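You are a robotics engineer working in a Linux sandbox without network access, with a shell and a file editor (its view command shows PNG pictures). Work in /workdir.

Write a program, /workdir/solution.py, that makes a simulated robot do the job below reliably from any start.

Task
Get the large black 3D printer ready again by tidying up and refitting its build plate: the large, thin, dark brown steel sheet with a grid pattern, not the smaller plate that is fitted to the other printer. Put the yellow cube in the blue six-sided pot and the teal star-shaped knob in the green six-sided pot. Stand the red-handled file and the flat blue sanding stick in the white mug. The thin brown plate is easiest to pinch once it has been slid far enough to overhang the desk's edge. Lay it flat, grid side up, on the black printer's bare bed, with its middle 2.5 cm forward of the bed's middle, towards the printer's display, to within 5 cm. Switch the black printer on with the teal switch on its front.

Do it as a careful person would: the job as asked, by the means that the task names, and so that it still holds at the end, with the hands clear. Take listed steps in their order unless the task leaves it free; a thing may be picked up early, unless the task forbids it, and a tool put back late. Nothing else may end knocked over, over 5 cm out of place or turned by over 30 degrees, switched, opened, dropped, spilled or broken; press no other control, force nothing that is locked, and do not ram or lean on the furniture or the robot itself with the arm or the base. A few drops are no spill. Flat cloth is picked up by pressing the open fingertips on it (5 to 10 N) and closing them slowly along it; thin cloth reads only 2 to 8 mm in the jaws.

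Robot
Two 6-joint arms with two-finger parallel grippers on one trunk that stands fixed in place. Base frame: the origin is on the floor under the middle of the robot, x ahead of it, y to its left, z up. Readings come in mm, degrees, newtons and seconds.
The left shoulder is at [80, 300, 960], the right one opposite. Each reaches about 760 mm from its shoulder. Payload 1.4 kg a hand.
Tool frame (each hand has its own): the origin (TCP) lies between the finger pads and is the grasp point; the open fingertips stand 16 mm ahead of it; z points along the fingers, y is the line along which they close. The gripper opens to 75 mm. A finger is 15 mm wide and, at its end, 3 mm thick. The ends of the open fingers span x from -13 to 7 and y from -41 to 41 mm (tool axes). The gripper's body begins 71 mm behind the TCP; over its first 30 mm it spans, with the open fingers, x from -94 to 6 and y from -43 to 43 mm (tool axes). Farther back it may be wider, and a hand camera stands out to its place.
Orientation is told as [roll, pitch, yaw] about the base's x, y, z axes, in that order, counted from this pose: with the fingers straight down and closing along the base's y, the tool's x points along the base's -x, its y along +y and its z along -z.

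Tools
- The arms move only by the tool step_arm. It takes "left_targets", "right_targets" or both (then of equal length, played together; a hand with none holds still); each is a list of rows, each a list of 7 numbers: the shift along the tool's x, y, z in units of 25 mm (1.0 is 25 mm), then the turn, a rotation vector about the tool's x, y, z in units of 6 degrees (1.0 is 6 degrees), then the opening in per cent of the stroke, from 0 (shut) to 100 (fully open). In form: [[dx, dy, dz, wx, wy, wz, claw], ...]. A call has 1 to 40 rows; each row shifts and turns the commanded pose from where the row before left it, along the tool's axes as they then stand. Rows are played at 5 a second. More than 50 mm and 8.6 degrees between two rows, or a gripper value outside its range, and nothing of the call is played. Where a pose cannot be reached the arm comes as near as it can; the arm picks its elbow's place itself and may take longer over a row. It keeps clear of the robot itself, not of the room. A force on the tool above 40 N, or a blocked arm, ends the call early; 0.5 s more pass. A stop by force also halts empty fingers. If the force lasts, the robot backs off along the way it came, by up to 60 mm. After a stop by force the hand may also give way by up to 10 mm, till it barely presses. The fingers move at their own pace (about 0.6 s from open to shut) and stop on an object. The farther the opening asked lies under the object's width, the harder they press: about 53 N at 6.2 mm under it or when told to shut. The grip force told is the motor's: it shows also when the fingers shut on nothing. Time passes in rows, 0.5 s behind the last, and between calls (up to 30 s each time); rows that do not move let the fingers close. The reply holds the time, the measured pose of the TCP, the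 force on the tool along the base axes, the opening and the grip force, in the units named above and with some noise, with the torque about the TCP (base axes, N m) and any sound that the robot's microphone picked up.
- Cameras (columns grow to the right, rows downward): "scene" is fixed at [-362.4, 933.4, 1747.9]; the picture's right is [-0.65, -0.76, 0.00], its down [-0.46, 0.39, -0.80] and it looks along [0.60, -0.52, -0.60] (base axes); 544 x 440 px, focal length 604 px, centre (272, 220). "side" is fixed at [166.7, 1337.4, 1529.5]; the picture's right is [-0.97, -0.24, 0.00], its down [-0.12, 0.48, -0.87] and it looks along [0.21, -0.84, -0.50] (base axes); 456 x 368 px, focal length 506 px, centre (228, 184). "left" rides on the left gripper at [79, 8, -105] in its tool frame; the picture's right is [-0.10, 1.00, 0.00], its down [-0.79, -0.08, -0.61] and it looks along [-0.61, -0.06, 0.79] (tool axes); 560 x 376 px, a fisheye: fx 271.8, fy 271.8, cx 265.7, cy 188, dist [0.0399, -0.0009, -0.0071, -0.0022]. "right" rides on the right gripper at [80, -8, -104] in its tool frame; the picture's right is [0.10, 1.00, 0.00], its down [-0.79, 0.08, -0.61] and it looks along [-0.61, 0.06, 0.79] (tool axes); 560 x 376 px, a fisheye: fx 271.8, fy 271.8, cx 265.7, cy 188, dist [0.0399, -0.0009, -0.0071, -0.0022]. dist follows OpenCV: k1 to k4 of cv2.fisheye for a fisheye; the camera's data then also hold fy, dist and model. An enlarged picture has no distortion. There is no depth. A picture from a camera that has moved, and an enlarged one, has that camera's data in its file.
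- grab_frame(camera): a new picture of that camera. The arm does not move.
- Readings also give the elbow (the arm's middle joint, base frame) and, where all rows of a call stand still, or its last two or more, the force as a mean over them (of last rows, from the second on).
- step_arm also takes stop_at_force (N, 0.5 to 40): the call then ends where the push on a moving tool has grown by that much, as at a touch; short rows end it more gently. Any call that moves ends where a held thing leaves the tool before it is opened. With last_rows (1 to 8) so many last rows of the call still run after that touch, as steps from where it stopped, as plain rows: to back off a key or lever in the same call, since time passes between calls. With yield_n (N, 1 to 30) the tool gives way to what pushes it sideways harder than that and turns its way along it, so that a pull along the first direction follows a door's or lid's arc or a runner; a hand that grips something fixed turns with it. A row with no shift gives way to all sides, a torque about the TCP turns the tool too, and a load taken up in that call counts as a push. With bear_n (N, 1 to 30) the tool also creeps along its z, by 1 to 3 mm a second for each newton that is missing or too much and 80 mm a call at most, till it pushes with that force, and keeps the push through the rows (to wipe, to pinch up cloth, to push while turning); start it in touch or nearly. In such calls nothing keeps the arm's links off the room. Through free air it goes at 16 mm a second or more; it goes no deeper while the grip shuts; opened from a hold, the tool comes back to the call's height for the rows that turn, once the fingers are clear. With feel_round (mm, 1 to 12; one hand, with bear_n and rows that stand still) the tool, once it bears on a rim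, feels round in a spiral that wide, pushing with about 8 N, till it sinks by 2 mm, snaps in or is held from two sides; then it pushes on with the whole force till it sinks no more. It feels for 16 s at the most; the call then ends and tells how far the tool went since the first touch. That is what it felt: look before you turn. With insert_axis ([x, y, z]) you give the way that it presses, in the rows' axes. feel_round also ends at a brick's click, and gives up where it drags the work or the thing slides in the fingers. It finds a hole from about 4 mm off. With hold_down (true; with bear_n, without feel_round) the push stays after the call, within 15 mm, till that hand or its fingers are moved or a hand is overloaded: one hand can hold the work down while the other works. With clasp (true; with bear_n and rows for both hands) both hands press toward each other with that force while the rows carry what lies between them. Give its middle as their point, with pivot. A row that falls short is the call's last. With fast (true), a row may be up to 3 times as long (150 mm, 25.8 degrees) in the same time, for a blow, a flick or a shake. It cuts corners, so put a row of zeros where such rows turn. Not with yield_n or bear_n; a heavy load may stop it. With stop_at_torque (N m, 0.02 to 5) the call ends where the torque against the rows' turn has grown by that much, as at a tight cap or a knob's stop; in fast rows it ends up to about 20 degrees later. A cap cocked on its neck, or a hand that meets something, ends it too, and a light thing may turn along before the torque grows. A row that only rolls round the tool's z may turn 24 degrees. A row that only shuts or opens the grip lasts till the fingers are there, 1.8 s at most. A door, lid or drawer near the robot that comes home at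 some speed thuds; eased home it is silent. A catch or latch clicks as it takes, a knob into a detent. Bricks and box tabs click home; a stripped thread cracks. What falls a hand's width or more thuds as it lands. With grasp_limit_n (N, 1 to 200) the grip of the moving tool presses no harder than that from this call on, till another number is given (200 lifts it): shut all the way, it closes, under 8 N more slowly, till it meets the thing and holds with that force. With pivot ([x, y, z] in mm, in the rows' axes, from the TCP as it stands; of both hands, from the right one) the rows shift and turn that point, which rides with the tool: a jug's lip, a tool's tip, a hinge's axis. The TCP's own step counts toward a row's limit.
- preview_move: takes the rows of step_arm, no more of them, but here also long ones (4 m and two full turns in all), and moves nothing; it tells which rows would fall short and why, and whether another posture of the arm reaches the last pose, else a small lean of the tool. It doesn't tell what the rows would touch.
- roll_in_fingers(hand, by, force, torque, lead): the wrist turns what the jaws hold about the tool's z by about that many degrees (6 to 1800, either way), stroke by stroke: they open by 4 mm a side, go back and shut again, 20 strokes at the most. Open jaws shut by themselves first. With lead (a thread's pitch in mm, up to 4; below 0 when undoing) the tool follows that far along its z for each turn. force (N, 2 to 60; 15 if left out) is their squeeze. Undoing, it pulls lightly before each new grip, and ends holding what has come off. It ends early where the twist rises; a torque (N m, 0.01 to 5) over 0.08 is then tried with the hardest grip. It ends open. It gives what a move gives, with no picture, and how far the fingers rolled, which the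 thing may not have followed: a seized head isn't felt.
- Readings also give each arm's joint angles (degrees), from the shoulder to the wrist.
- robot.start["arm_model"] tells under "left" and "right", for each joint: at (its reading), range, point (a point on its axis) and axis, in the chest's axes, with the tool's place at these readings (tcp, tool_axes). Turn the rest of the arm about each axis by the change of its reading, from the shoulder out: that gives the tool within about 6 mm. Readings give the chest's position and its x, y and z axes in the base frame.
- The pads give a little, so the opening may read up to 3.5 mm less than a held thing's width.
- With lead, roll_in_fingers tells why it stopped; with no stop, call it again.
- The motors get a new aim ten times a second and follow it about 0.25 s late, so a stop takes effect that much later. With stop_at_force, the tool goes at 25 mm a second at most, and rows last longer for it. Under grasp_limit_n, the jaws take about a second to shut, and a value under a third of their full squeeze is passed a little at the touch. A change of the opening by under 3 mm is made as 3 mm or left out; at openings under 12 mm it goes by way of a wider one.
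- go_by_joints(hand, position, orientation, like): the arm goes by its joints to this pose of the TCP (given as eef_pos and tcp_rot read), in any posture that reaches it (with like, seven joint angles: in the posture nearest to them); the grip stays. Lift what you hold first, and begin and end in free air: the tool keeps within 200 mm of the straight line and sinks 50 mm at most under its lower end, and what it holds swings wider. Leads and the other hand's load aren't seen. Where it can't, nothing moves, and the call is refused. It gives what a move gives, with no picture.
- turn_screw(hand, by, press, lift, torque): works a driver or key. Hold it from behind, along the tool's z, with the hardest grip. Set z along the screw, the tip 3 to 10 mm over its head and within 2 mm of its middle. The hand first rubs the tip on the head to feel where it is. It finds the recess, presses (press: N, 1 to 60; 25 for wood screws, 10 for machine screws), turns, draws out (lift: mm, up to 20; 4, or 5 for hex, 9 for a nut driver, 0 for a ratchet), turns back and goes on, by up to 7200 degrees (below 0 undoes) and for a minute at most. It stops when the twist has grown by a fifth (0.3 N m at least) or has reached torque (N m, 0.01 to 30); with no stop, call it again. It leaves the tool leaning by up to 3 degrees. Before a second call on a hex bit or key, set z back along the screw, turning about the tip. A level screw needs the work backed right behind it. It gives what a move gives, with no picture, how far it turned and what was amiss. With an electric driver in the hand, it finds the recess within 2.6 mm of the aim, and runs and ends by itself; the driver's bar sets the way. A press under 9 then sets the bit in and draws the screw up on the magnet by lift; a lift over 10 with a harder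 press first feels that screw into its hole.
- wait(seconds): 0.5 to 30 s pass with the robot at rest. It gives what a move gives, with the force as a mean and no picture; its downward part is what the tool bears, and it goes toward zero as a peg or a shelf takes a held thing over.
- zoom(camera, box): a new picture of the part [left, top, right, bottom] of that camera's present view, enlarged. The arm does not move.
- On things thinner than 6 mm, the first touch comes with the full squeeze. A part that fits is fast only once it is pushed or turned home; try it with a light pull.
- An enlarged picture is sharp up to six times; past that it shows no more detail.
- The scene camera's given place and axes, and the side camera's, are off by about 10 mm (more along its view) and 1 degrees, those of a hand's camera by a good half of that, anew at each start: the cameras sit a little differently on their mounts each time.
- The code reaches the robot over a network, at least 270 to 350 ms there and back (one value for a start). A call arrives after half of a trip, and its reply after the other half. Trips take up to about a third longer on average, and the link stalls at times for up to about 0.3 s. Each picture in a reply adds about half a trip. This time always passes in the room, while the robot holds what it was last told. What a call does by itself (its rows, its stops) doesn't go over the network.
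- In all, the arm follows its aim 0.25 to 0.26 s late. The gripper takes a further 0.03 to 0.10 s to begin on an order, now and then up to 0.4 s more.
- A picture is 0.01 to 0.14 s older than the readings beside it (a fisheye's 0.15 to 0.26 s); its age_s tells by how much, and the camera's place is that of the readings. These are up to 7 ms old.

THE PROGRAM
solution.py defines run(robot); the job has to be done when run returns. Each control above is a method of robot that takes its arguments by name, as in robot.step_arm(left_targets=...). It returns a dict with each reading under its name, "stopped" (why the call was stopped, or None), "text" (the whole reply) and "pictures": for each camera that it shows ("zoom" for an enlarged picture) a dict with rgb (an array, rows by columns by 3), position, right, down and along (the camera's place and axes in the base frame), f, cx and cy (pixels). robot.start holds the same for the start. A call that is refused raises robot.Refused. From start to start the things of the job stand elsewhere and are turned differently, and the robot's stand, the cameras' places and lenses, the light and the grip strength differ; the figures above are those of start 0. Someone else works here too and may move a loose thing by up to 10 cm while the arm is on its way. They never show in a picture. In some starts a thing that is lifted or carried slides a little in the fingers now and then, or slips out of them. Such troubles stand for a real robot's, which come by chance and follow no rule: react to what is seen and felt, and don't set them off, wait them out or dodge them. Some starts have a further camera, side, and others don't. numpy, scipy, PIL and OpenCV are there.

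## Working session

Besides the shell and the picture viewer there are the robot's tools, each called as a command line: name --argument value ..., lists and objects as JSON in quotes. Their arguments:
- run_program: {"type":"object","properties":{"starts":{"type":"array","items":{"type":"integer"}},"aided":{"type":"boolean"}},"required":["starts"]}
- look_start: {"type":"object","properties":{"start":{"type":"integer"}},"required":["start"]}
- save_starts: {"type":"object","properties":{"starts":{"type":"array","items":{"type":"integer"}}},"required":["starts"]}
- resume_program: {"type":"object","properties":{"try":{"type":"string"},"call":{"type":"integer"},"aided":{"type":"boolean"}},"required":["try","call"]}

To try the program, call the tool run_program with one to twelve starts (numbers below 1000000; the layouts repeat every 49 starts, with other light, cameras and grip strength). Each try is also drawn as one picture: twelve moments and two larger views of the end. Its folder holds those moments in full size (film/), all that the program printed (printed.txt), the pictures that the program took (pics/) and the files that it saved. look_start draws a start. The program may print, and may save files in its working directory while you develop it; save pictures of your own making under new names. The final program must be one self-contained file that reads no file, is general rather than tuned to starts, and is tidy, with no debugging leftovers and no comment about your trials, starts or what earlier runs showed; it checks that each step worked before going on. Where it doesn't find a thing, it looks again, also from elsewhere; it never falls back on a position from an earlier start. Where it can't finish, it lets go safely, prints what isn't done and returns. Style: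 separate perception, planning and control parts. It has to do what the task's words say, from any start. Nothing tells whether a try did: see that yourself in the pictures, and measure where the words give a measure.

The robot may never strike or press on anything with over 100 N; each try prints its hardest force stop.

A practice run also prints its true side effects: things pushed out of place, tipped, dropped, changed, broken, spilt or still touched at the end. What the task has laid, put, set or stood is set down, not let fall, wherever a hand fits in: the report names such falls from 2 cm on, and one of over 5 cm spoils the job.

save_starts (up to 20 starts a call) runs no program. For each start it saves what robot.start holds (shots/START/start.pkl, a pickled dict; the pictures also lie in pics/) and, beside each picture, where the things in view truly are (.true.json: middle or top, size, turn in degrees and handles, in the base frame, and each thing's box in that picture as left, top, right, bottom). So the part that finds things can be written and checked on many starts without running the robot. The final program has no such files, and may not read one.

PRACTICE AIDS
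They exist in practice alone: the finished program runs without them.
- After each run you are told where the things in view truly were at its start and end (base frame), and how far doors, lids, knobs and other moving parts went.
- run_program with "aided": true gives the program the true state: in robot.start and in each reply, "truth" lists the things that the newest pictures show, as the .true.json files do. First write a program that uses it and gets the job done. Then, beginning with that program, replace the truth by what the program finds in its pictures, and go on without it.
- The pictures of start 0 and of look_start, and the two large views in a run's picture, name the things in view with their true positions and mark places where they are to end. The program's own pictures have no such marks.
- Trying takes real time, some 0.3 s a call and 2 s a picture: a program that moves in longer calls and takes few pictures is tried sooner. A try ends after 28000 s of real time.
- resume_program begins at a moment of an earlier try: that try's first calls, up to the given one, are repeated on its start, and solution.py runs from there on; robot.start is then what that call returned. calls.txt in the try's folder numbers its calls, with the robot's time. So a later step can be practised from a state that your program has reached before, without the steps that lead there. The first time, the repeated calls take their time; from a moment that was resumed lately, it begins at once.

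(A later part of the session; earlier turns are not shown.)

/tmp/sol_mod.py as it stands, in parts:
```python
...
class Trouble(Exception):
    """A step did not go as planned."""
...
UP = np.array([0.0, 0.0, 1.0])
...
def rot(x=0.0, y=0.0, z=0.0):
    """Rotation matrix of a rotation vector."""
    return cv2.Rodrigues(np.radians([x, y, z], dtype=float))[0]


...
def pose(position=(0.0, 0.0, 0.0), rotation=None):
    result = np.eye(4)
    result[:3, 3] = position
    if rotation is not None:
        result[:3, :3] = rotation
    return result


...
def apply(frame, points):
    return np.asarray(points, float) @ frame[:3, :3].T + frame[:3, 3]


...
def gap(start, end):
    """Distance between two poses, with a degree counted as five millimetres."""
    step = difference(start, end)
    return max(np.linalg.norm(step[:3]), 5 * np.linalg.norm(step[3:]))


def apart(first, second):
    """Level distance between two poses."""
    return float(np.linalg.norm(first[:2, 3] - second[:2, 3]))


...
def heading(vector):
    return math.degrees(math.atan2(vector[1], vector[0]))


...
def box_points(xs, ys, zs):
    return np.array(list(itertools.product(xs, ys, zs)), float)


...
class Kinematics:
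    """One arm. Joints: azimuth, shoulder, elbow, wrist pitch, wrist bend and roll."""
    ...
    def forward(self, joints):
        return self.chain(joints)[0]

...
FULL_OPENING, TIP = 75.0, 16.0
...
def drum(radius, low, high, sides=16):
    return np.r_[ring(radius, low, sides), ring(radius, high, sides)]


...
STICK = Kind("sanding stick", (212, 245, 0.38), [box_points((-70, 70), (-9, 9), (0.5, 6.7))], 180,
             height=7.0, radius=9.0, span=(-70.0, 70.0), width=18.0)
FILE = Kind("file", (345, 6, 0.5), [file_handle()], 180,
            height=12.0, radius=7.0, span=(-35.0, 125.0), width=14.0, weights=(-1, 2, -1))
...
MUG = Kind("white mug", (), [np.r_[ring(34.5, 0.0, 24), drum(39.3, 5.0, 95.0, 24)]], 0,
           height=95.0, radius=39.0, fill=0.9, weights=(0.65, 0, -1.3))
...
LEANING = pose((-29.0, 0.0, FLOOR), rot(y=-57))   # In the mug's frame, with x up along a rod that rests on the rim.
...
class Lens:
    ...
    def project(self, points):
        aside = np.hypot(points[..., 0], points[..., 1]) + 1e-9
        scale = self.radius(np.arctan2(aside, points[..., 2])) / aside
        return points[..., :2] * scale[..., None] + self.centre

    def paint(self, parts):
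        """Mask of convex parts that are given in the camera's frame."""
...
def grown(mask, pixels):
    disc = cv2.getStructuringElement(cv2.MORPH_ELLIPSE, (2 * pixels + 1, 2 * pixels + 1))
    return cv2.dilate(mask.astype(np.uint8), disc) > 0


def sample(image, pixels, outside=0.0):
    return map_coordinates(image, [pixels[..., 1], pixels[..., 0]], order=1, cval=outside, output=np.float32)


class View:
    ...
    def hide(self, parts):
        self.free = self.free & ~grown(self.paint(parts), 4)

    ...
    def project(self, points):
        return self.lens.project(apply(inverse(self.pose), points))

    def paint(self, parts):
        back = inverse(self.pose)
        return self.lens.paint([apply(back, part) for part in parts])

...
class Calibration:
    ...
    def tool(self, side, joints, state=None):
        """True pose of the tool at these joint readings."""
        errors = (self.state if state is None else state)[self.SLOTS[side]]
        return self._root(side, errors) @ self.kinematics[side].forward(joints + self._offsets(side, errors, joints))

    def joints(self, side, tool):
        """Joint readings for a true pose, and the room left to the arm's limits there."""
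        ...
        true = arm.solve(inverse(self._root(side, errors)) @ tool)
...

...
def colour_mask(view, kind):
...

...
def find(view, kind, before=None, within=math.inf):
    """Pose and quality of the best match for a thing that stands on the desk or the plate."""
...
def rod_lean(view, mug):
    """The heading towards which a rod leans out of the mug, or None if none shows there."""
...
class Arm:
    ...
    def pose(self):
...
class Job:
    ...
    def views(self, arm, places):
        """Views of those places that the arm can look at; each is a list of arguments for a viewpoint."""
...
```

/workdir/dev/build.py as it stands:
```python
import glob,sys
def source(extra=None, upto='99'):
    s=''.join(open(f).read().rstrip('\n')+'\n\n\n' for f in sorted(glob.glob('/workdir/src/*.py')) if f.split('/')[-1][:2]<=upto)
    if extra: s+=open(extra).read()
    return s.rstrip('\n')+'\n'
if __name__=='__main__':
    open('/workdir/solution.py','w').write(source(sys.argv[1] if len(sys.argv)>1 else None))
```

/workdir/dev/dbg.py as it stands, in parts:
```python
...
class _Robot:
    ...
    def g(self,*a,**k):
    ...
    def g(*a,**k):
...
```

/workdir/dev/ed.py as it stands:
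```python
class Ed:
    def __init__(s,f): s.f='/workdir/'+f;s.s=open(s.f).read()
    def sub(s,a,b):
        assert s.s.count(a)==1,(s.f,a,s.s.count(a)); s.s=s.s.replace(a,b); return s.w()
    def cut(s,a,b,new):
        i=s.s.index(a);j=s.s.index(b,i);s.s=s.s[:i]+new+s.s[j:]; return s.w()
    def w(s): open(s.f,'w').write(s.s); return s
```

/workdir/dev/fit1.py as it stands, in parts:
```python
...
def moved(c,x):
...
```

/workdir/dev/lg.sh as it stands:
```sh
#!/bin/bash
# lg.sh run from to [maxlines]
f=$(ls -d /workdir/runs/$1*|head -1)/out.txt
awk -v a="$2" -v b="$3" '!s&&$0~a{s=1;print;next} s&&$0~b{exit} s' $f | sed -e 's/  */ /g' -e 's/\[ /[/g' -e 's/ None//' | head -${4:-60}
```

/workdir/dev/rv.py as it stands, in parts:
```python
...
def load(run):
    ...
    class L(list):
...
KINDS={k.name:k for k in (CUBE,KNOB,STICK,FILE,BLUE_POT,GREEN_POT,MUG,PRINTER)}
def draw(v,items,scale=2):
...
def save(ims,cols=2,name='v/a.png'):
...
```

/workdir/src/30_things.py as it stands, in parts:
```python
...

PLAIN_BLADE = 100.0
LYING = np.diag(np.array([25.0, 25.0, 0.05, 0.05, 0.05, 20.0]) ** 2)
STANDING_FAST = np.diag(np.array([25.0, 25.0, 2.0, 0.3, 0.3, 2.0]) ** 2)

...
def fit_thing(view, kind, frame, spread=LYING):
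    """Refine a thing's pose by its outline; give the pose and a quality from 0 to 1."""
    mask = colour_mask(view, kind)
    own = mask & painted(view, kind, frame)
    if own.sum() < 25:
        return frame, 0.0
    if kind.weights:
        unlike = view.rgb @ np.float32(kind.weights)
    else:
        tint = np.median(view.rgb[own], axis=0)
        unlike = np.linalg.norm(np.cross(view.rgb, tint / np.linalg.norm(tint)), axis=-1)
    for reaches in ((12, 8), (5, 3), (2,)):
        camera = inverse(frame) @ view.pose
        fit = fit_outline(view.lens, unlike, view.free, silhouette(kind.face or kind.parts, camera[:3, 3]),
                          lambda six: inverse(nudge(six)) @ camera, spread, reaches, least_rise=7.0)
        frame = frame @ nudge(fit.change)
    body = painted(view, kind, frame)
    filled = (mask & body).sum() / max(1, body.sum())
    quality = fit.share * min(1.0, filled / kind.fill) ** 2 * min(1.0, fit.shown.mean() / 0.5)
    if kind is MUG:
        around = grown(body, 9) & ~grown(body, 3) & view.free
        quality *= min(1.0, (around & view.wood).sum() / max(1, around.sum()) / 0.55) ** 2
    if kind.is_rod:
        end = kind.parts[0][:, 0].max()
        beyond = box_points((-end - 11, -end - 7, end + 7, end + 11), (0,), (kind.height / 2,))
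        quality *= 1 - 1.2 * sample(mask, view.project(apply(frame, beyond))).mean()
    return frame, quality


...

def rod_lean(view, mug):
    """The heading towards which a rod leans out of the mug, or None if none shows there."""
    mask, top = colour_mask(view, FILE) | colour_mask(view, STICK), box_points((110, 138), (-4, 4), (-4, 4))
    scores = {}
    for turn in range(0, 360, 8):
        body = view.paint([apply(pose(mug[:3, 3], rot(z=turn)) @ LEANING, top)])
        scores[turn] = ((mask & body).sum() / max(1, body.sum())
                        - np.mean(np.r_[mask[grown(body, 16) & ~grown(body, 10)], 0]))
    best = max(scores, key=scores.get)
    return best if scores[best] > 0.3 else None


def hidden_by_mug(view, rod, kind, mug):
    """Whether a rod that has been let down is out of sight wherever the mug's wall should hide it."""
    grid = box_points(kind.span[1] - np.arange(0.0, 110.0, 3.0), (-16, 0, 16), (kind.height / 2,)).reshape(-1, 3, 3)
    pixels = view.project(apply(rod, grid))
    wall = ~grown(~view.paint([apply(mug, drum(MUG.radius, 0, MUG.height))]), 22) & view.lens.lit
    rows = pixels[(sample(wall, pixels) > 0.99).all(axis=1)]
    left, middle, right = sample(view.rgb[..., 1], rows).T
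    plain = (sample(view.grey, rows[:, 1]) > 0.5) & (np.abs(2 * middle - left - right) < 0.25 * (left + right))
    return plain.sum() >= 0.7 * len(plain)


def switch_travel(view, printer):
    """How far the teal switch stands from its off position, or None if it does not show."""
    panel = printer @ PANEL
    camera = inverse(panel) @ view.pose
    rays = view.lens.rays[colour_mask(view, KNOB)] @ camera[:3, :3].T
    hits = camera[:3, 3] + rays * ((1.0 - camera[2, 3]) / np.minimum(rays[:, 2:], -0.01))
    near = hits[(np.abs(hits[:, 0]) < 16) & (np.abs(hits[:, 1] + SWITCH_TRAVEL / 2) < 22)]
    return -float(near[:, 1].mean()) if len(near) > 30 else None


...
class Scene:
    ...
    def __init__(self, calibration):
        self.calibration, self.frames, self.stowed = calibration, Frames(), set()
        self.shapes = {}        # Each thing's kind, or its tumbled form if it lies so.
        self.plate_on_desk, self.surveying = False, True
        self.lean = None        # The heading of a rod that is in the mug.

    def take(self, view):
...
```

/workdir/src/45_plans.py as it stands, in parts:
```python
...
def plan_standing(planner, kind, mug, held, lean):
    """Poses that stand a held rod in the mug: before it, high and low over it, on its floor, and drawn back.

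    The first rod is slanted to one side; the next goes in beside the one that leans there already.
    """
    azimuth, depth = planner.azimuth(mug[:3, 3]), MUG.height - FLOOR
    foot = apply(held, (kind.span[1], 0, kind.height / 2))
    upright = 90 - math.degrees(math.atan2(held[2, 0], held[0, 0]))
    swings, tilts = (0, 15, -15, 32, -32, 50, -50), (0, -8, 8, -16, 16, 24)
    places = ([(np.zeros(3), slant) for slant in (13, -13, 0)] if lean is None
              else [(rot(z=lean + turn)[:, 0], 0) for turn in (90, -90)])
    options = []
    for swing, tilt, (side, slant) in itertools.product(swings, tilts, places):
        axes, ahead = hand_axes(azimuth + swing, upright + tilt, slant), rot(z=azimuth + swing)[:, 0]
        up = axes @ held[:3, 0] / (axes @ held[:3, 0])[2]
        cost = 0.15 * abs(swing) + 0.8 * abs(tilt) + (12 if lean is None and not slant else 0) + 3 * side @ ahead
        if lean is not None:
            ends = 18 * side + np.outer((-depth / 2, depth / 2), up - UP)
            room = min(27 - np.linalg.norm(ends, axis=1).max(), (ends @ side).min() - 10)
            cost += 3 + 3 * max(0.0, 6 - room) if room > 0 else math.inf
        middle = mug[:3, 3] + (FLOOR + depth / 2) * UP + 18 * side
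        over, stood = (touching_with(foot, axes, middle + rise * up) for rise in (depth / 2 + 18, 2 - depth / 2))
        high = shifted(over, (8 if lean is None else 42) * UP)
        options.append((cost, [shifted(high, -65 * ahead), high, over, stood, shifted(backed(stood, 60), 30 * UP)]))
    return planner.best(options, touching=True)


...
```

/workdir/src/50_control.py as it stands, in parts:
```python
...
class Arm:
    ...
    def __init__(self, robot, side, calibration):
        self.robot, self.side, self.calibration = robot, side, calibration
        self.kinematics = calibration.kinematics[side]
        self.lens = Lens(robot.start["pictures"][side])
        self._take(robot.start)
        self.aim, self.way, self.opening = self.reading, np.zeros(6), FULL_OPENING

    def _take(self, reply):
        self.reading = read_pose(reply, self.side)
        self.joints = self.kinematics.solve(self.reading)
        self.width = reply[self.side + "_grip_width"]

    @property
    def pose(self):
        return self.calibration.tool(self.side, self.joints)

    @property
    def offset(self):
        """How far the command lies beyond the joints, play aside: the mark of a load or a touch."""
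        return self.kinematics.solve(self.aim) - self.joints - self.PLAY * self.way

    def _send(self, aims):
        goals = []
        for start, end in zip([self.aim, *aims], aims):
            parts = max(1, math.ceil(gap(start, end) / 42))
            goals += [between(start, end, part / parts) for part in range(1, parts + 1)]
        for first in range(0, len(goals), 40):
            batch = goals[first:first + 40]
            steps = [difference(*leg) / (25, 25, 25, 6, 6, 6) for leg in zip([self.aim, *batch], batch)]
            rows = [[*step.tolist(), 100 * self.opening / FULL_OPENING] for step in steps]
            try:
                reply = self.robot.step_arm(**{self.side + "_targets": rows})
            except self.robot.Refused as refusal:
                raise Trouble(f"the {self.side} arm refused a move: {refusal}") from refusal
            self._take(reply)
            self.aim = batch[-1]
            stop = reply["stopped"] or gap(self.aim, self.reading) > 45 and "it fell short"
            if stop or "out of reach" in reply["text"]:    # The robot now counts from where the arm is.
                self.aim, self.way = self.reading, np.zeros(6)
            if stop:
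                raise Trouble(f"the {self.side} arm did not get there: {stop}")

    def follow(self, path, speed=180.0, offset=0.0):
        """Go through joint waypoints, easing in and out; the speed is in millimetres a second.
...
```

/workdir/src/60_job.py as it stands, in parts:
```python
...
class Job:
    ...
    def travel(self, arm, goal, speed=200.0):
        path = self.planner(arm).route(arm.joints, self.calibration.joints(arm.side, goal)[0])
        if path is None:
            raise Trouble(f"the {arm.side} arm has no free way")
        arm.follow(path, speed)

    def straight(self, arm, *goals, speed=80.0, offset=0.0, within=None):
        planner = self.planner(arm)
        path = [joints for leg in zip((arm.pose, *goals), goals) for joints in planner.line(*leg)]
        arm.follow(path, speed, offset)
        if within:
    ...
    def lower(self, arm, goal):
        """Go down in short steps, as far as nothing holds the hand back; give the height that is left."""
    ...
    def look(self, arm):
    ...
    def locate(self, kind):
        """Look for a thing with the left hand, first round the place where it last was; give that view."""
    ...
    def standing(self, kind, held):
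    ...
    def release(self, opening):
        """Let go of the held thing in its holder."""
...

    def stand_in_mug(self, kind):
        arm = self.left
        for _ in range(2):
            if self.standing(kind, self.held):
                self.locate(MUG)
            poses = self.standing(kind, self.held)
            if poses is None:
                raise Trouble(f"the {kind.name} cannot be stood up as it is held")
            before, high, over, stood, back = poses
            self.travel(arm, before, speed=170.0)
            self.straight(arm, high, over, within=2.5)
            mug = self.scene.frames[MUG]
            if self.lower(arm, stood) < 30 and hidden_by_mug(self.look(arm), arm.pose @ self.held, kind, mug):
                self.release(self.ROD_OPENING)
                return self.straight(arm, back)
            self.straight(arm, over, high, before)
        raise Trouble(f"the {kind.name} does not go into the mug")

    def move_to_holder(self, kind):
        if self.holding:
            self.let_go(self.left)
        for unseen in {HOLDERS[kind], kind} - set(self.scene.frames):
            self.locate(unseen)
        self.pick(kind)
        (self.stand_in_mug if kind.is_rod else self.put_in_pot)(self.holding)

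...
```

```bash
cd /workdir/dev; python3 t7.py 1 | grep -i "stick\|file\|^\[" | cut -c1-600; python3 - <<'EOF'
from ed import Ed
e=Ed('src/45_plans.py')
e.sub("(8 if lean is None else 42) * UP","(8 if lean is None else 64) * UP")
e=Ed('src/30_things.py')
e.cut("def hidden_by_mug","def switch_travel",'''def hidden_by_mug(view, rod, kind, mug):
    """Whether the mug's wall shows where it should, and a rod that has been let down does not pass before it."""
    grid = box_points(kind.span[1] - np.arange(0.0, 110.0, 3.0), (-16, 0, 16), (kind.height / 2,)).reshape(-1, 3, 3)
    pixels = view.project(apply(rod, grid))
    wall = ~grown(~view.paint([apply(mug, drum(MUG.radius, 0, MUG.height))]), 22) & view.lens.lit
    rows = pixels[(sample(wall, pixels) > 0.99).all(axis=1)]
    left, middle, right = sample(view.rgb[..., 1], rows).T
    stripe = middle < 0.72 * np.minimum(left, right)
    return (view.grey & wall).sum() >= 0.85 * wall.sum() and stripe.sum() < max(4, 0.8 * len(stripe))


''')
e=Ed('src/60_job.py')
e.cut("    def stand_in_mug","    def move_to_holder",'''    def stand_in_mug(self, kind):
        """Let the held rod down into the mug; in doubt, draw it out and see whether the mug has moved."""
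        arm, tried = self.left, None
        for _ in range(3):
            if self.standing(kind, self.held):
                self.locate(MUG)
            mug, poses = self.scene.frames[MUG], self.standing(kind, self.held)
            if poses is None:
                raise Trouble(f"the {kind.name} cannot be stood up as it is held")
            before, high, over, stood, back = poses
            self.travel(arm, before, speed=170.0)
            self.straight(arm, high, over, within=2.5)
            if self.lower(arm, stood) < 30:
                view = self.look(arm)
                if hidden_by_mug(view, arm.pose @ self.held, kind, mug) or tried is not None and apart(tried, mug) < 8:
                    self.release(self.ROD_OPENING)
                    return self.straight(arm, back)
                tried = mug
            self.straight(arm, over, high, before)
        raise Trouble(f"the {kind.name} does not go into the mug")

''')
EOF
python3 t7.py 1 | grep -i "stick\|file\|^\[" | cut -c1-600
```

```text
file elbow [ 40.  46.  60.  73.  87. 102. 110.]
sanding stick elbow [ 33.  42.  54.  64.  74.  83. 100.]
[]
file elbow [ 40.  46.  60.  73.  87. 102. 110.]
sanding stick elbow [35. 42. 53. 64. 73. 83. 98.]
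[]
```

```bash
cd /workdir/dev; python3 - <<'EOF'
from rv import *
import glob
K={s:Kinematics((60,y,960)) for s,y in (('left',300),('right',-300))}
G=[]
for d in sorted(glob.glob('/workdir/runs/02[0-3]*')+glob.glob('/workdir/runs/017*')):
    J=pickle.load(open(d+'/joints.pkl','rb'))
    G+=[(round(gap(K[j['side']].forward(j['aim']),K[j['side']].forward(j['q']))),d[-12:],j['n']) for j in J if j['speed']>=170]
G.sort();print(len(G),np.percentile([g[0] for g in G],(50,90,99)),G[-12:])
EOF
grep -B5 -A8 "253.4 #.*TEXT" ../runs/020_start207/out.txt | sed -e 's/  */ /g' | cut -c1-260 | head -30
```

```text
1901 [ 5.  7. 12.] [(13, '020_start208', 73), (13, '022_start213', 146), (15, '017_start129', 41), (15, '017_start129', 156), (15, '023_start218', 98), (19, '017_start129', 154), (21, '017_start129', 149), (27, '017_start129', 147), (35, '023_start226', 127), (37, '017_start129', 151), (40, '023_start226', 125), (41, '023_start220', 81)]
 249.2 #132 TRUTH build plate [645.0, -287.0, 894.0] -90.0 1 [884.0, 905.0] None
 249.2 #132 settle 2 [-4.6 -2.9 4.7] [-4.8 -0. -4.4]
 251.2 #133 TRUTH build plate [652.0, -287.0, 897.0] -89.0 3 [882.0, 913.0] None
 251.2 #133 st r [ 524 -288 910] F [11 2 3] w 24.4 err [ 0.3 -1.2 16.1] 1.3
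 253.4 #134 TRUTH build plate [652.0, -287.0, 893.0] -89.0 1 [885.0, 900.0] None
 253.4 #134 TEXT right hand out of reach, approached as far as the arm can: row 1 (row 1: the arm can't take that pose from this posture; short by 0.0 mm and 5.0 degrees)
 253.4 #134 grip (60.0,) r [ 523 -287 910] F [0 0 0] w 60.4
 255.4 #135 st r [ 515 -286 943] F [5 0 1] w 60.4 err [15.7 0.3 1.2] 0.4
 255.4 #135 seat_plate
 256.7 #136 TEXT right hand out of reach, approached as far as the arm can: row 1 (row 1: joint 4 at its end (1 is at the shoulder); short by 23.0 mm and 1.0 degrees)
 256.7 #136 ! the right arm did not get there: it fell short
 256.7 #136 let_go right
 257.9 #137 grip (15.0,) r [ 514 -286 944] F [5 0 1] w 15.0
 257.9 #137 seat_plate
```

```bash
cd /workdir/dev; python3 - <<'EOF'
from ed import Ed
e=Ed('src/50_control.py')
e.sub("""            stop = reply["stopped"] or gap(self.aim, self.reading) > 45 and "it fell short"
            if stop or "out of reach" in reply["text"]:    # The robot now counts from where the arm is.
                self.aim, self.way = self.reading, np.zeros(6)
            if stop:
""","""            overtaxed = "out of reach" in reply["text"]
            stop = reply["stopped"] or self.lag > (45 if overtaxed else 70) and "it fell short"
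            if reply["stopped"] or overtaxed:
                self.restart()
            if stop:
""")
e.sub('''    def _send(self, aims):''','''    @property
    def lag(self):
        return gap(self.aim, self.reading)

    def restart(self):
        """Count the next move from where the arm is, as the robot does once it has given up an aim."""
        self.aim, self.way = self.reading, np.zeros(6)

    def _send(self, aims):''')
e.sub("""        self.aim, self.way, self.opening = self.reading, np.zeros(6), FULL_OPENING
""","""        self.restart()
        self.opening = FULL_OPENING
""")
e=Ed('src/60_job.py')
e.sub("""        arm.follow(path, speed)

    def straight""","""        arm.follow(path, speed)
        if arm.lag > 22:
            arm.restart()
            raise Trouble(f"the {arm.side} arm has stopped short in free air")

    def straight""")
EOF
python3 build.py dbg.py; cd ..; python3 -c "import solution"; rm -f out.txt; python3 dev/sm.py 023_start21[5-7] 023_start22[1-6] | cut -c1-150
```

```text
023_start215 297.8
    59.9 pick yellow cube: test cube [455, 179, 754] -90 0 [741, 766]
    83.9 pick teal knob: printed star knob [456, 108, 753] -90 0 [741, 765]
    110.0 pick file: hand file [337, 125, 747] -91 0 [741, 753]
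    160.2 slip stand_in_mug sanding stick d[-6. -2. -2.] tilt-1
023_start216 304.6
    101.4 inside False
    119.9 slip stand_in_mug file d[-3.  7. -1.] tilt+1
    156.0 pick sanding stick: sanding stick [539, 255, 745] -90 1 [741, 749]
    162.9 slip stand_in_mug sanding stick d[-4.  9. -2.] tilt-1
023_start217 285.6
    55.8 pick yellow cube: test cube [565, 251, 754] -90 0 [741, 766]
    62.8 pick yellow cube: test cube [565, 249, 754] -90 0 [741, 766]
    111.3 pick file: hand file [481, 155, 747] -90 1 [741, 754]
023_start221 277.1
    57.5 pick yellow cube: test cube [505, 192, 754] -90 0 [741, 766]
    139.7 pick sanding stick: sanding stick [438, 145, 745] -91 0 [741, 748]
    145.9 slip stand_in_mug sanding stick d[-6. -5. -2.] tilt+0
023_start222 294.8
    60.1 pick yellow cube: test cube [556, 126, 754] -90 1 [742, 767]
    81.9 pick teal knob: printed star knob [554, 57, 753] -91 0 [741, 765]
023_start223 274.2
    58.4 pick yellow cube: test cube [556, 281, 754] -90 0 [742, 767]
    67.9 put_in_pot yellow cube: printed plant pot1 [463, 517, 768] 7 0 [740, 796]
    150.7 slip stand_in_mug sanding stick d[-0. -6. -2.] tilt+0
023_start224 289.1
    149.2 pick sanding stick: sanding stick [489, 251, 745] -90 1 [741, 749]
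    155.6 slip stand_in_mug sanding stick d[-2. -6. -3.] tilt-1
023_start225 278.4
    145.8 pick sanding stick: sanding stick [438, 268, 745] -90 0 [741, 749]
    152.8 slip stand_in_mug sanding stick d[-1. -7. -2.] tilt+0
023_start226 316.4
    58.4 pick yellow cube: test cube [555, 169, 754] -91 0 [741, 766]
    80.0 pick teal knob: printed star knob [555, 99, 753] -91 0 [741, 766]
    105.9 pick file: hand file [433, 115, 747] -91 0 [741, 753]
    148.0 pick sanding stick: sanding stick [490, 119, 745] -90 0 [741, 748]
    171.6 stand_in_mug sanding stick: mug [802, 345, 789] 72 6 [734, 844]
    174.0 stand_in_mug sanding stick: mug [803, 340, 787] 71 0 [740, 835]
    231.3 ! the right arm did not get there: it fell short
```

```bash
cd /workdir; dev/lg.sh 023_start226 "stand_in_mug file" "hand_over" 70 | cut -c1-170
```

```text
 108.2 #55 stand_in_mug file
 108.2 #55 locate white mug
 113.1 #56 tr l [665 455 893] F [-6 -3 1] w 13.0 | d [0.2 -0.4 -0.1] foot 773.0 el 64/65 tilt 64/64 q [16 54 54 26 -9 13]
 113.1 #57 look 16 plate False [495.5 91.6 -0.3]
 113.1 #57 find white mug 0.53 [793. 324.3 739.9] 1
 113.1 #57 lean 336
 116.6 #58 tr l [704 342 976] F [0 1 2] w 13.0 | d [1.7 0.4 -1. ] foot 853.0 el 77/78 tilt 89/90 q [2 40 79 -12 11 -14]
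 122.3 #62 settle 3 [-0.7 0.2 -6.7] [1.9 1.9 0.3]
 122.3 #62 st l [770 363 974] F [-2 -1 -1] w 13.0 | d [1.2 -2.4 -1.2] foot 850.0 el 77/81 tilt 91/91 err [1.9 1.9 0.2] 0.6
 124.2 #63 st l [770 357 942] F [-2 1 2] w 13.0 | d [1.2 0.6 -0.1] foot 820.0 el 77/78 tilt 90/90 err [-0.8 0.4 -5.2] 0.6
 125.8 #64 st l [771 350 916] F [0 0 2] w 13.0 | d [1.5 0.7 -0.4] foot 794.0 el 77/78 tilt 89/90 err [-1.9 -0.4 -4. ] 1.2
 127.4 #65 st l [772 344 887] F [-4 0 2] w 13.0 | d [1.6 0.6 0.7] foot 765.0 el 77/78 tilt 89/90 err [-2.2 0.1 -6.4] 1.1
 129.1 #66 st l [775 339 869] F [6 1 1] w 13.0 | d [1.6 0.8 -0.1] foot 746.0 el 77/81 tilt 90/91 err [-0.5 1.2 1.7] 0.4
 129.1 #67 look 17 plate False [495.5 91.6 -0.3]
 129.1 #67 hidden True
 130.8 #68 TRUTH hand file [790.0, 343.0, 824.0] -71.0 88 [746.0, 902.0]
 130.8 #68 grip (44.0,) l [775 338 867] F [-2 1 2] w 44.0
 133.2 #69 TRUTH hand file [791.0, 335.0, 817.0] -65.0 82 [745.0, 889.0]
 133.2 #69 st l [719 325 912] F [9 0 -1] w 44.0 err [-0.2 0.1 -4. ] 0.3
 133.2 #69 locate white mug
 135.7 #70 tr l [636 313 906] F [1 0 2] w 0.0 q [0 40 76 18 2 2]
 135.7 #71 look 18 plate False [495.5 91.6 -0.3]
 135.7 #71 find white mug 0.50 [792.1 324.9 740. ] 3
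 135.7 #71 lean 80
 135.7 #71 inside True
 135.7 #71 pick sanding stick
 140.5 #72 tr l [485 191 811] F [1 0 2] w 40.0 q [-3 46 85 49 -17 -87]
 140.5 #73 look 19 plate True [495.6 91.6 -0.3]
 140.5 #73 find sanding stick 0.96 [485.7 122.1 741. ] 90
 146.7 #77 settle 3 [-0.8 1.5 2.9] [0.7 0.4 2.6]
 146.7 #77 st l [487 176 760] F [0 2 6] w 40.0 err [0.6 0.4 2.5] 0.3
 148.0 #78 TRUTH sanding stick [490.0, 119.0, 745.0] -90.0 0 [741.0, 748.0]
 148.0 #78 grip (0,) l [487 175 760] F [-1 2 5] w 13.2
 150.2 #79 st l [485 194 813] F [1 0 -2] w 13.2 | d [3.2 -5.1 -0.5] foot 792.0 el 0/1 tilt 1/1 err [-1. -0.1 -1.1] 0.5
 150.2 #79 stand_in_mug sanding stick
 150.2 #79 locate white mug
 155.1 #80 tr l [661 462 891] F [-7 -2 -1] w 13.2 | d [-0.2 -0.9 -2.4] foot 771.0 el 63/64 tilt 63/64 q [16 54 55 26 -9 14]
 155.1 #81 look 20 plate False [495.6 91.6 -0.3]
 155.1 #81 find white mug 0.52 [793.6 324.2 739.9] 2
 155.1 #81 lean 24
 158.5 #82 tr l [705 339 1013] F [-2 0 -2] w 13.2 | d [2.5 1.8 -2.7] foot 887.0 el 89/84 tilt 89/90 q [3 38 73 -4 -1 3]
 162.6 #83 TRUTH hand file [789.0, 335.0, 817.0] -64.0 88 [746.0, 888.0]
 162.6 #83 settle 0 [1.1 -1.6 -1. ] [1.1 -1.6 -1. ]
 162.6 #83 st l [772 339 974] F [12 0 0] w 13.2 | d [1.3 1. -2.9] foot 849.0 el 90/84 tilt 90/91 err [1.1 -1.6 -1.1] 0.4
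 164.4 #84 TRUTH hand file [783.0, 330.0, 817.0] -53.0 86 [746.0, 889.0]
 164.4 #84 st l [773 336 951] F [2 0 2] w 13.2 | d [2.2 0.6 -1.3] foot 827.0 el 89/84 tilt 91/91 err [0.9 -2.9 2.6] 0.9
 166.2 #85 st l [773 341 927] F [0 0 2] w 13.2 | d [2.1 -1.4 -1.2] foot 803.0 el 89/84 tilt 91/91 err [1.2 1.5 4.8] 0.9
 168.1 #86 st l [773 341 902] F [0 0 3] w 13.2 | d [1.7 -1.7 -1.2] foot 778.0 el 89/84 tilt 91/92 err [1.6 1.6 6.1] 1.2
 169.9 #87 st l [774 339 878] F [-4 0 2] w 13.2 | d [2.4 1.1 -1.3] foot 754.0 el 88/84 tilt 92/92 err [2.9 -0.9 8.5] 1.7
 169.9 #88 look 21 plate False [495.6 91.6 -0.3]
 169.9 #88 hidden True
 171.6 #89 TRUTH hand file [782.0, 341.0, 819.0] -65.0 80 [751.0, 887.0]
 171.6 #89 TRUTH mug [802.0, 345.0, 789.0] 72.0 6 [734.0, 844.0]
 171.6 #89 TRUTH sanding stick [796.0, 349.0, 818.0] -88.0 89 [748.0, 889.0]
 171.6 #89 grip (44.0,) l [773 339 874] F [-4 -1 3] w 44.2
 174.0 #90 TRUTH hand file [787.0, 333.0, 817.0] -53.0 86 [746.0, 887.0]
 174.0 #90 TRUTH mug [803.0, 340.0, 787.0] 71.0 0 [740.0, 835.0]
 174.0 #90 TRUTH sanding stick [810.0, 314.0, 814.0] 116.0 86 [747.0, 881.0]
 174.0 #90 st l [714 339 914] F [7 0 -2] w 44.2 err [-0.5 1.1 -4.1] 0.3
 174.0 #90 locate white mug
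 176.3 #91 tr l [637 312 907] F [-7 0 -1] w 0.0 q [0 40 76 17 2 2]
 176.3 #92 look 22 plate False [495.6 91.6 -0.3]
 176.3 #92 find white mug 0.47 [791.5 321.5 740. ] -2
 176.3 #92 lean 80
 176.3 #92 inside True
```

```bash
cd /workdir/dev; grep "find white mug" ../runs/023_start226/out.txt | head -12; python3 - <<'EOF'
from rv import *
R=load('023_start226')
ims=[]
for i in (16,18,20,3):
    v=R.view(i);f,q=find(v,MUG,R.view(i).frames.get('white mug'),320);print(i,q,None if f is None else f[:3,3])
    ims.append(draw(v,[(MUG,pose((803,340,740)),(0,0,255))]+([(MUG,f,(0,255,0))] if f is not None else []),1.4))
save(ims,2)
EOF
```

```text
  29.5 #17      find white mug 0.70 [802.2 304.6 740. ] 1
  29.5 #17      find white mug 0.60 [795.8 321.8 740. ] 4
  29.5 #17      find white mug 0.55 [796.1 318.2 740. ] -5
  29.5 #17      find white mug 0.80 [794.1 318.  740. ] 7
 113.1 #57        find white mug 0.53 [793.  324.3 739.9] 1
 135.7 #71      find white mug 0.50 [792.1 324.9 740. ] 3
 155.1 #81        find white mug 0.52 [793.6 324.2 739.9] 2
 176.3 #92      find white mug 0.47 [791.5 321.5 740. ] -2
16 0.527757292547108 [792.95 324.27 739.88]
18 0.49780447849512305 [792.13 324.86 740.  ]
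20 0.5239657291410077 [793.57 324.2  739.9 ]
3 0.552987135150353 [796.1  318.15 740.01]
```

View /workdir/v/a.png

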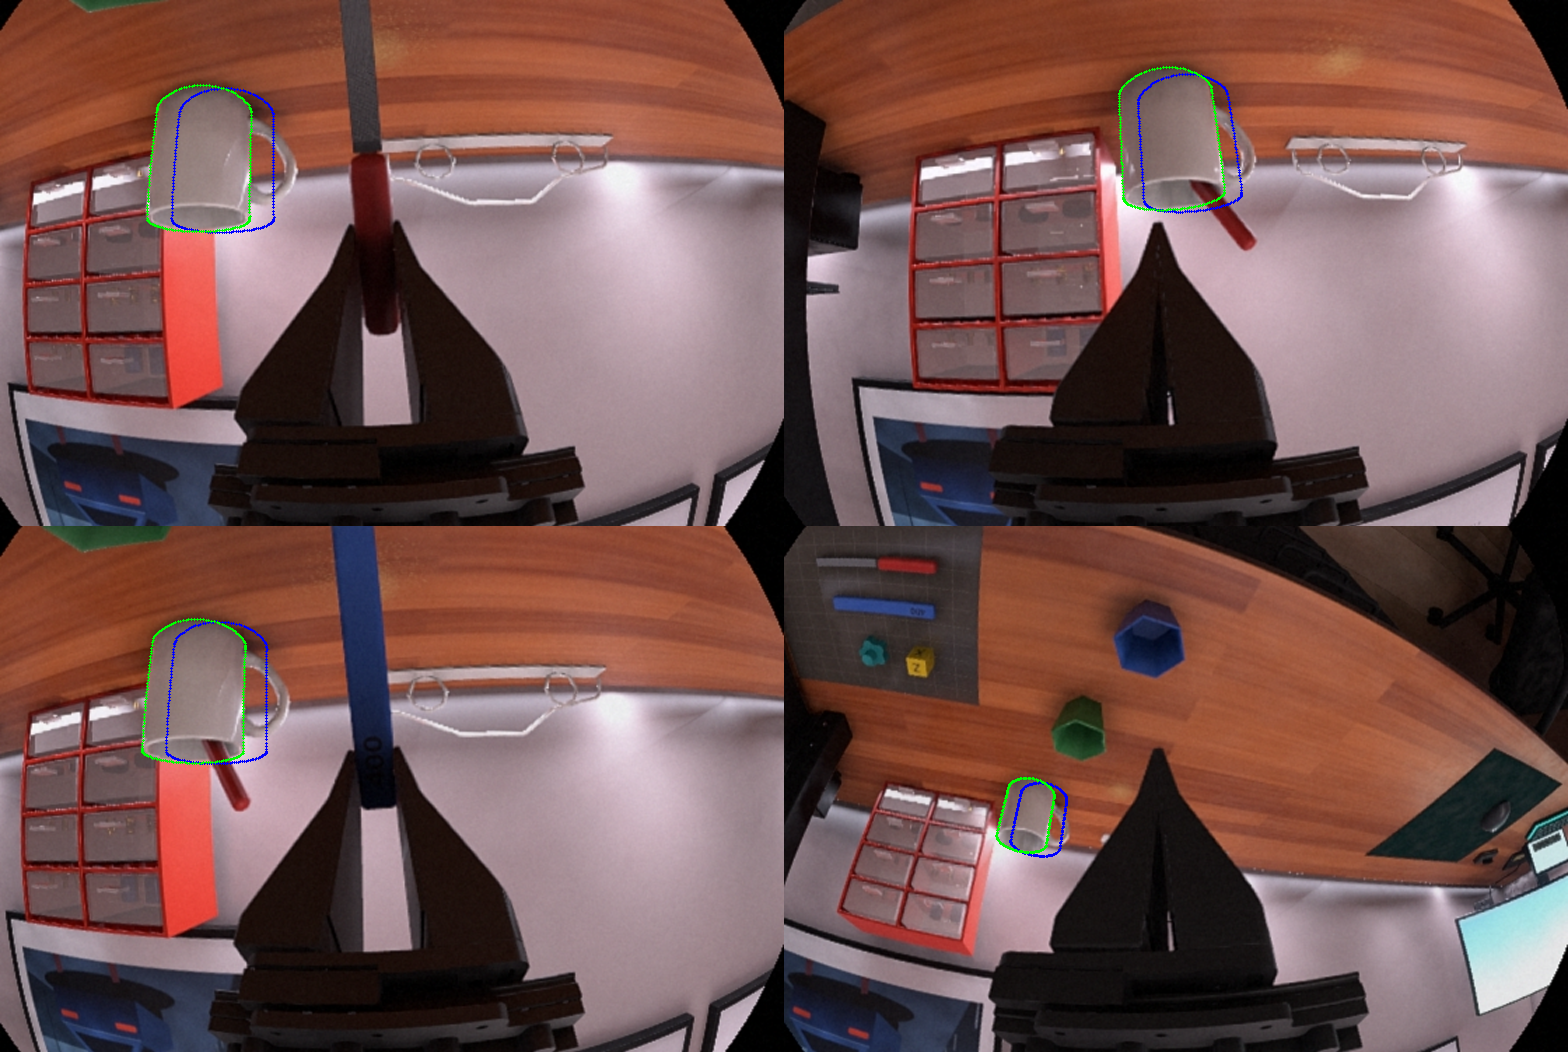

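```bash
cd /workdir/dev; cat > t14.py <<'EOF'
from rv import *
import sys,glob,re
def lean2(view, mug):
    mask = colour_mask(view, FILE) | colour_mask(view, STICK)
    eye = view.pose[:3, 3]
    scores = {}
    for turn in range(0, 360, 6):
        rod = pose(mug[:3, 3], rot(z=turn)) @ LEANING
        line = apply(rod, [(x, 0, 0) for x in range(106, 140, 3)])
        aside = np.cross(rod[:3, 0], line[-1] - eye);aside/=np.linalg.norm(aside)
        on, left, right = (sample(mask, view.project(line + np.array(o)[:,None,None] * aside)).mean() for o in ((-3,0,3), (-13,-17), (13,17)))
        scores[turn] = on - max(left, right)
    best = max(scores, key=scores.get)
    return best, scores[best]
E=[]
for d in sorted(sum((glob.glob('/workdir/runs/%s*'%a) for a in sys.argv[1:]),[])):
    run=d.split('/')[-1];L=open(d+'/out.txt').read().splitlines()
    idx=[int(re.search(r'look (\d+)',L[k-1]).group(1)) for k,l in enumerate(L) if 'find white mug' in l and ' look ' in L[k-1]]
    R=load(run);row=[]
    for i in idx[:4]:
        v=R.view(i);mug=v.frames['white mug'];mug=R[i+1][11]['white mug'] if i+1<len(R) else mug
        if v.holding:
            kind=KINDS[v.holding];v.hide([apply(v.tool@v.held,box_points(kind.span,(-kind.radius,kind.radius),(0,kind.height)))])
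        f=np.array(v.truth['hand file']['centre']);s=np.array(v.truth['sanding stick']['centre'])
        fin=np.linalg.norm(f[:2]-mug[:2,3])<40 and f[2]<830;sin=np.linalg.norm(s[:2]-mug[:2,3])<40 and s[2]<830
        if sin: continue
        b,sc=lean2(v,mug);o=rod_lean(v,mug)
        row.append('%s old %s new %d %.2f'%('true %d r%.0f'%(heading(f[:2]-mug[:2,3])%360,np.linalg.norm(f[:2]-mug[:2,3])) if fin else 'empty',o,b,sc))
    print(run[-3:],' | '.join(row))
EOF
python3 t14.py 017 020 023
```

```text
106 empty old None new 0 0.00 | true 234 r15 old 224 new 222 0.97 | true 234 r15 old 224 new 222 0.98
109 empty old None new 0 0.00 | true 213 r16 old 224 new 222 0.99 | true 205 r15 old 256 new 258 1.00
113 empty old None new 0 0.00 | true 136 r12 old None new 174 0.13 | true 132 r14 old None new 174 0.12 | true 149 r12 old None new 174 0.09
124 empty old None new 0 0.00 | empty old None new 0 0.00 | true 164 r17 old 160 new 156 0.88 | true 181 r15 old 160 new 156 0.89
129 empty old None new 0 0.00 | true 207 r12 old 208 new 210 0.67 | true 195 r12 old 352 new 348 1.00
146 empty old None new 306 0.07 | true 185 r10 old 200 new 198 0.83 | true 177 r10 old 200 new 198 0.97
t20 empty old None new 306 0.22 | true 197 r14 old 216 new 210 0.97 | true 192 r15 old 208 new 204 0.91
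t44 empty old None new 0 0.00 | true 174 r15 old 32 new 30 1.00 | true 171 r12 old 88 new 90 0.99 | true 171 r12 old 16 new 18 1.00
200 empty old None new 0 0.00 | true 181 r10 old 192 new 192 1.00 | true 194 r10 old 192 new 192 1.00
201 empty old None new 0 0.00 | true 209 r11 old 208 new 210 0.98 | true 215 r12 old 208 new 210 0.96
202 empty old None new 0 0.00 | true 214 r13 old 288 new 288 0.99 | true 215 r14 old 248 new 240 1.00
203 empty old None new 0 0.00 | empty old None new 0 0.00 | true 218 r15 old 216 new 216 1.00 | true 215 r14 old 216 new 216 1.00
204 empty old None new 0 0.00 | true 278 r15 old 272 new 276 1.00 | true 282 r15 old 272 new 288 1.00
205 empty old None new 258 0.01 | true 262 r14 old 240 new 246 1.00 | true 266 r14 old 248 new 252 1.00
206 empty old None new 0 0.00 | true 92 r13 old 112 new 114 1.00 | true 91 r12 old 120 new 120 1.00
207 empty old None new 0 0.00 | true 234 r14 old 224 new 222 1.00 | true 221 r13 old 224 new 222 1.00
208 empty old 312 new 162 0.09 | true 210 r15 old 200 new 204 0.77 | true 227 r11 old 208 new 204 0.66 | true 215 r13 old 312 new 186 0.30
209 empty old None new 0 0.00 | true 198 r15 old 208 new 204 0.74 | true 198 r9 old 208 new 210 0.95
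215 empty old None new 0 0.00 | true 230 r11 old 248 new 234 1.00 | true 216 r11 old 240 new 240 1.00
216 empty old None new 0 0.00 | true 227 r19 old 216 new 216 0.65 | true 227 r19 old 296 new 300 0.87
217 empty old None new 0 0.00 | true 214 r14 old 216 new 216 0.98 | true 216 r14 old 208 new 210 1.00
218 empty old None new 0 0.00 | empty old None new 0 0.00 | empty old None new 0 0.00 | empty old None new 0 0.00
219 empty old None new 0 0.00 | true 229 r15 old 288 new 288 1.00 | true 227 r14 old 240 new 234 1.00 | true 225 r14 old 240 new 234 0.99
220 empty old None new 0 0.00 | true 226 r15 old 224 new 222 1.00 | true 229 r16 old 224 new 222 1.00 | true 313 r16 old 312 new 312 1.00
221 empty old None new 0 0.00 | true 203 r12 old 224 new 222 0.97 | true 199 r16 old 224 new 222 1.00
222 empty old None new 0 0.00 | true 208 r14 old 216 new 210 0.90 | true 204 r14 old 248 new 246 1.00
223 empty old None new 0 0.00 | true 211 r13 old 216 new 216 1.00 | true 210 r13 old 240 new 240 1.00
224 empty old None new 0 0.00 | true 224 r11 old 216 new 216 0.99 | true 221 r10 old 216 new 216 1.00
225 empty old None new 0 0.00 | true 221 r13 old 224 new 222 0.99 | true 222 r15 old 232 new 222 1.00
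226 empty old 336 new 162 0.05 | true 96 r10 old 80 new 78 1.00 | true 103 r11 old 24 new 24 0.77
```

```bash
cd /workdir/dev; python3 - <<'EOF'
from ed import Ed
e=Ed('src/30_things.py')
e.cut("def rod_lean","def hidden_by_mug",'''def lean_scores(view, kind, mug):
    """For each heading, how well the view agrees with a rod that leans that way out of the mug."""
    mask, length, scores = colour_mask(view, kind), np.ptp(kind.span), []
    for turn in LEAN_HEADINGS:
        rod = pose(mug[:3, 3], rot(z=turn)) @ LEANING
        aside = np.cross(rod[:3, 0], apply(rod, (length, 0, 0)) - view.pose[:3, 3])

        def share(start, end, offsets):
            line = apply(rod, box_points(np.linspace(start, end, 12), (0,), (0,)))
            points = [line + offset * aside / np.linalg.norm(aside) for offset in offsets]
            return sample(mask, view.project(np.array(points))).mean()

        flanks = max(share(106, length, (side * 13, side * 17)) for side in (-1, 1))
        scores.append(share(106, length - 5, (-3, 0, 3)) - flanks - 0.6 * share(length + 5, length + 17, (-3, 0, 3)))
    return np.maximum(scores, 0.0)


''')
e.sub("PLAIN_BLADE = 100.0\n","PLAIN_BLADE = 100.0\nLEAN_HEADINGS = np.arange(0, 360, 6)\n")
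e.sub("""        self.lean = None        # The heading of a rod that is in the mug.
""","""        self.lean_votes = np.zeros(len(LEAN_HEADINGS))

    @property
    def lean(self):
        \"\"\"The heading towards which a rod leans out of the mug, or None if that is not known.\"\"\"
        return LEAN_HEADINGS[self.lean_votes.argmax()] if self.lean_votes.max() > 0.25 else None
""")
e.sub("""        if kind is MUG:
            lean = rod_lean(views[-1], self.frames[MUG])
            self.lean = self.lean if lean is None else lean
""","""        if kind is MUG:
            for rod in self.stowed & {FILE, STICK}:
                self.lean_votes = 0.7 * self.lean_votes + lean_scores(views[-1], rod, self.frames[MUG])
""")
s=open('t14.py').read()
s=s[:s.index('def lean2')]+s[s.index('E=[]'):]
s=s.replace("row=[]","row=[];votes=0").replace("b,sc=lean2(v,mug);o=rod_lean(v,mug)","sc=lean_scores(v,FILE,mug)\n        if not fin: continue\n        votes=0.7*votes+sc")
s=s[:s.index("        row.append")]+"        row.append('true %d one %d %.2f all %d %.2f'%(heading(f[:2]-mug[:2,3])%360,LEAN_HEADINGS[sc.argmax()],sc.max(),LEAN_HEADINGS[votes.argmax()],votes.max()))\n    print(run[-3:],' | '.join(row))\n"
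open('t14.py','w').write(s)
EOF
python3 t14.py 017 020 023
```

```text
106 true 234 one 222 0.96 all 222 0.96 | true 234 one 222 0.95 all 222 1.62
109 true 213 one 228 0.96 all 228 0.96 | true 205 one 228 0.84 all 228 1.51
113 true 136 one 180 0.10 all 180 0.10 | true 132 one 174 0.09 all 174 0.15 | true 149 one 174 0.07 all 174 0.18
124 true 164 one 156 0.81 all 156 0.81 | true 181 one 156 0.78 all 156 1.35
129 true 207 one 210 0.45 all 210 0.45 | true 195 one 210 0.83 all 210 1.15
146 true 185 one 198 0.73 all 198 0.73 | true 177 one 198 0.91 all 198 1.42
t20 true 197 one 216 0.81 all 216 0.81 | true 192 one 0 0.00 all 216 0.57
t44 true 174 one 30 0.90 all 30 0.90 | true 171 one 162 0.82 all 156 1.41 | true 171 one 156 0.99 all 156 1.98
200 true 181 one 192 0.92 all 192 0.92 | true 194 one 192 0.92 all 192 1.56
201 true 209 one 210 0.95 all 210 0.95 | true 215 one 210 0.82 all 210 1.48
202 true 214 one 228 0.81 all 228 0.81 | true 215 one 246 0.96 all 228 1.41
203 true 218 one 222 0.91 all 222 0.91 | true 215 one 222 0.74 all 222 1.38
204 true 278 one 276 1.00 all 276 1.00 | true 282 one 282 1.00 all 276 1.69
205 true 262 one 246 0.99 all 246 0.99 | true 266 one 252 0.87 all 252 1.54
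206 true 92 one 114 1.00 all 114 1.00 | true 91 one 120 1.00 all 120 1.70
207 true 234 one 234 0.87 all 234 0.87 | true 221 one 228 0.85 all 228 1.42
208 true 210 one 204 0.64 all 204 0.64 | true 227 one 204 0.65 all 204 1.10 | true 215 one 0 0.00 all 204 0.77
209 true 198 one 210 0.70 all 210 0.70 | true 198 one 210 0.97 all 210 1.46
215 true 230 one 246 1.00 all 246 1.00 | true 216 one 240 1.00 all 246 1.70
216 true 227 one 210 0.45 all 210 0.45 | true 227 one 216 0.42 all 216 0.67
217 true 214 one 216 0.90 all 216 0.90 | true 216 one 210 0.99 all 210 1.59
218 
219 true 229 one 240 0.87 all 240 0.87 | true 227 one 240 0.87 all 240 1.48 | true 225 one 240 0.87 all 240 1.91
220 true 226 one 234 0.79 all 234 0.79 | true 229 one 234 0.91 all 234 1.46 | true 313 one 312 1.00 all 234 1.02
221 true 203 one 222 0.98 all 222 0.98 | true 199 one 222 0.78 all 222 1.46
222 true 208 one 210 0.76 all 210 0.76 | true 204 one 240 1.00 all 210 1.50
223 true 211 one 222 0.94 all 222 0.94 | true 210 one 216 0.99 all 216 1.62
224 true 224 one 216 0.96 all 216 0.96 | true 221 one 216 0.98 all 216 1.65
225 true 221 one 228 0.97 all 228 0.97 | true 222 one 228 1.00 all 228 1.68
226 true 96 one 78 1.00 all 78 1.00 | true 103 one 24 0.83 all 120 0.94
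```

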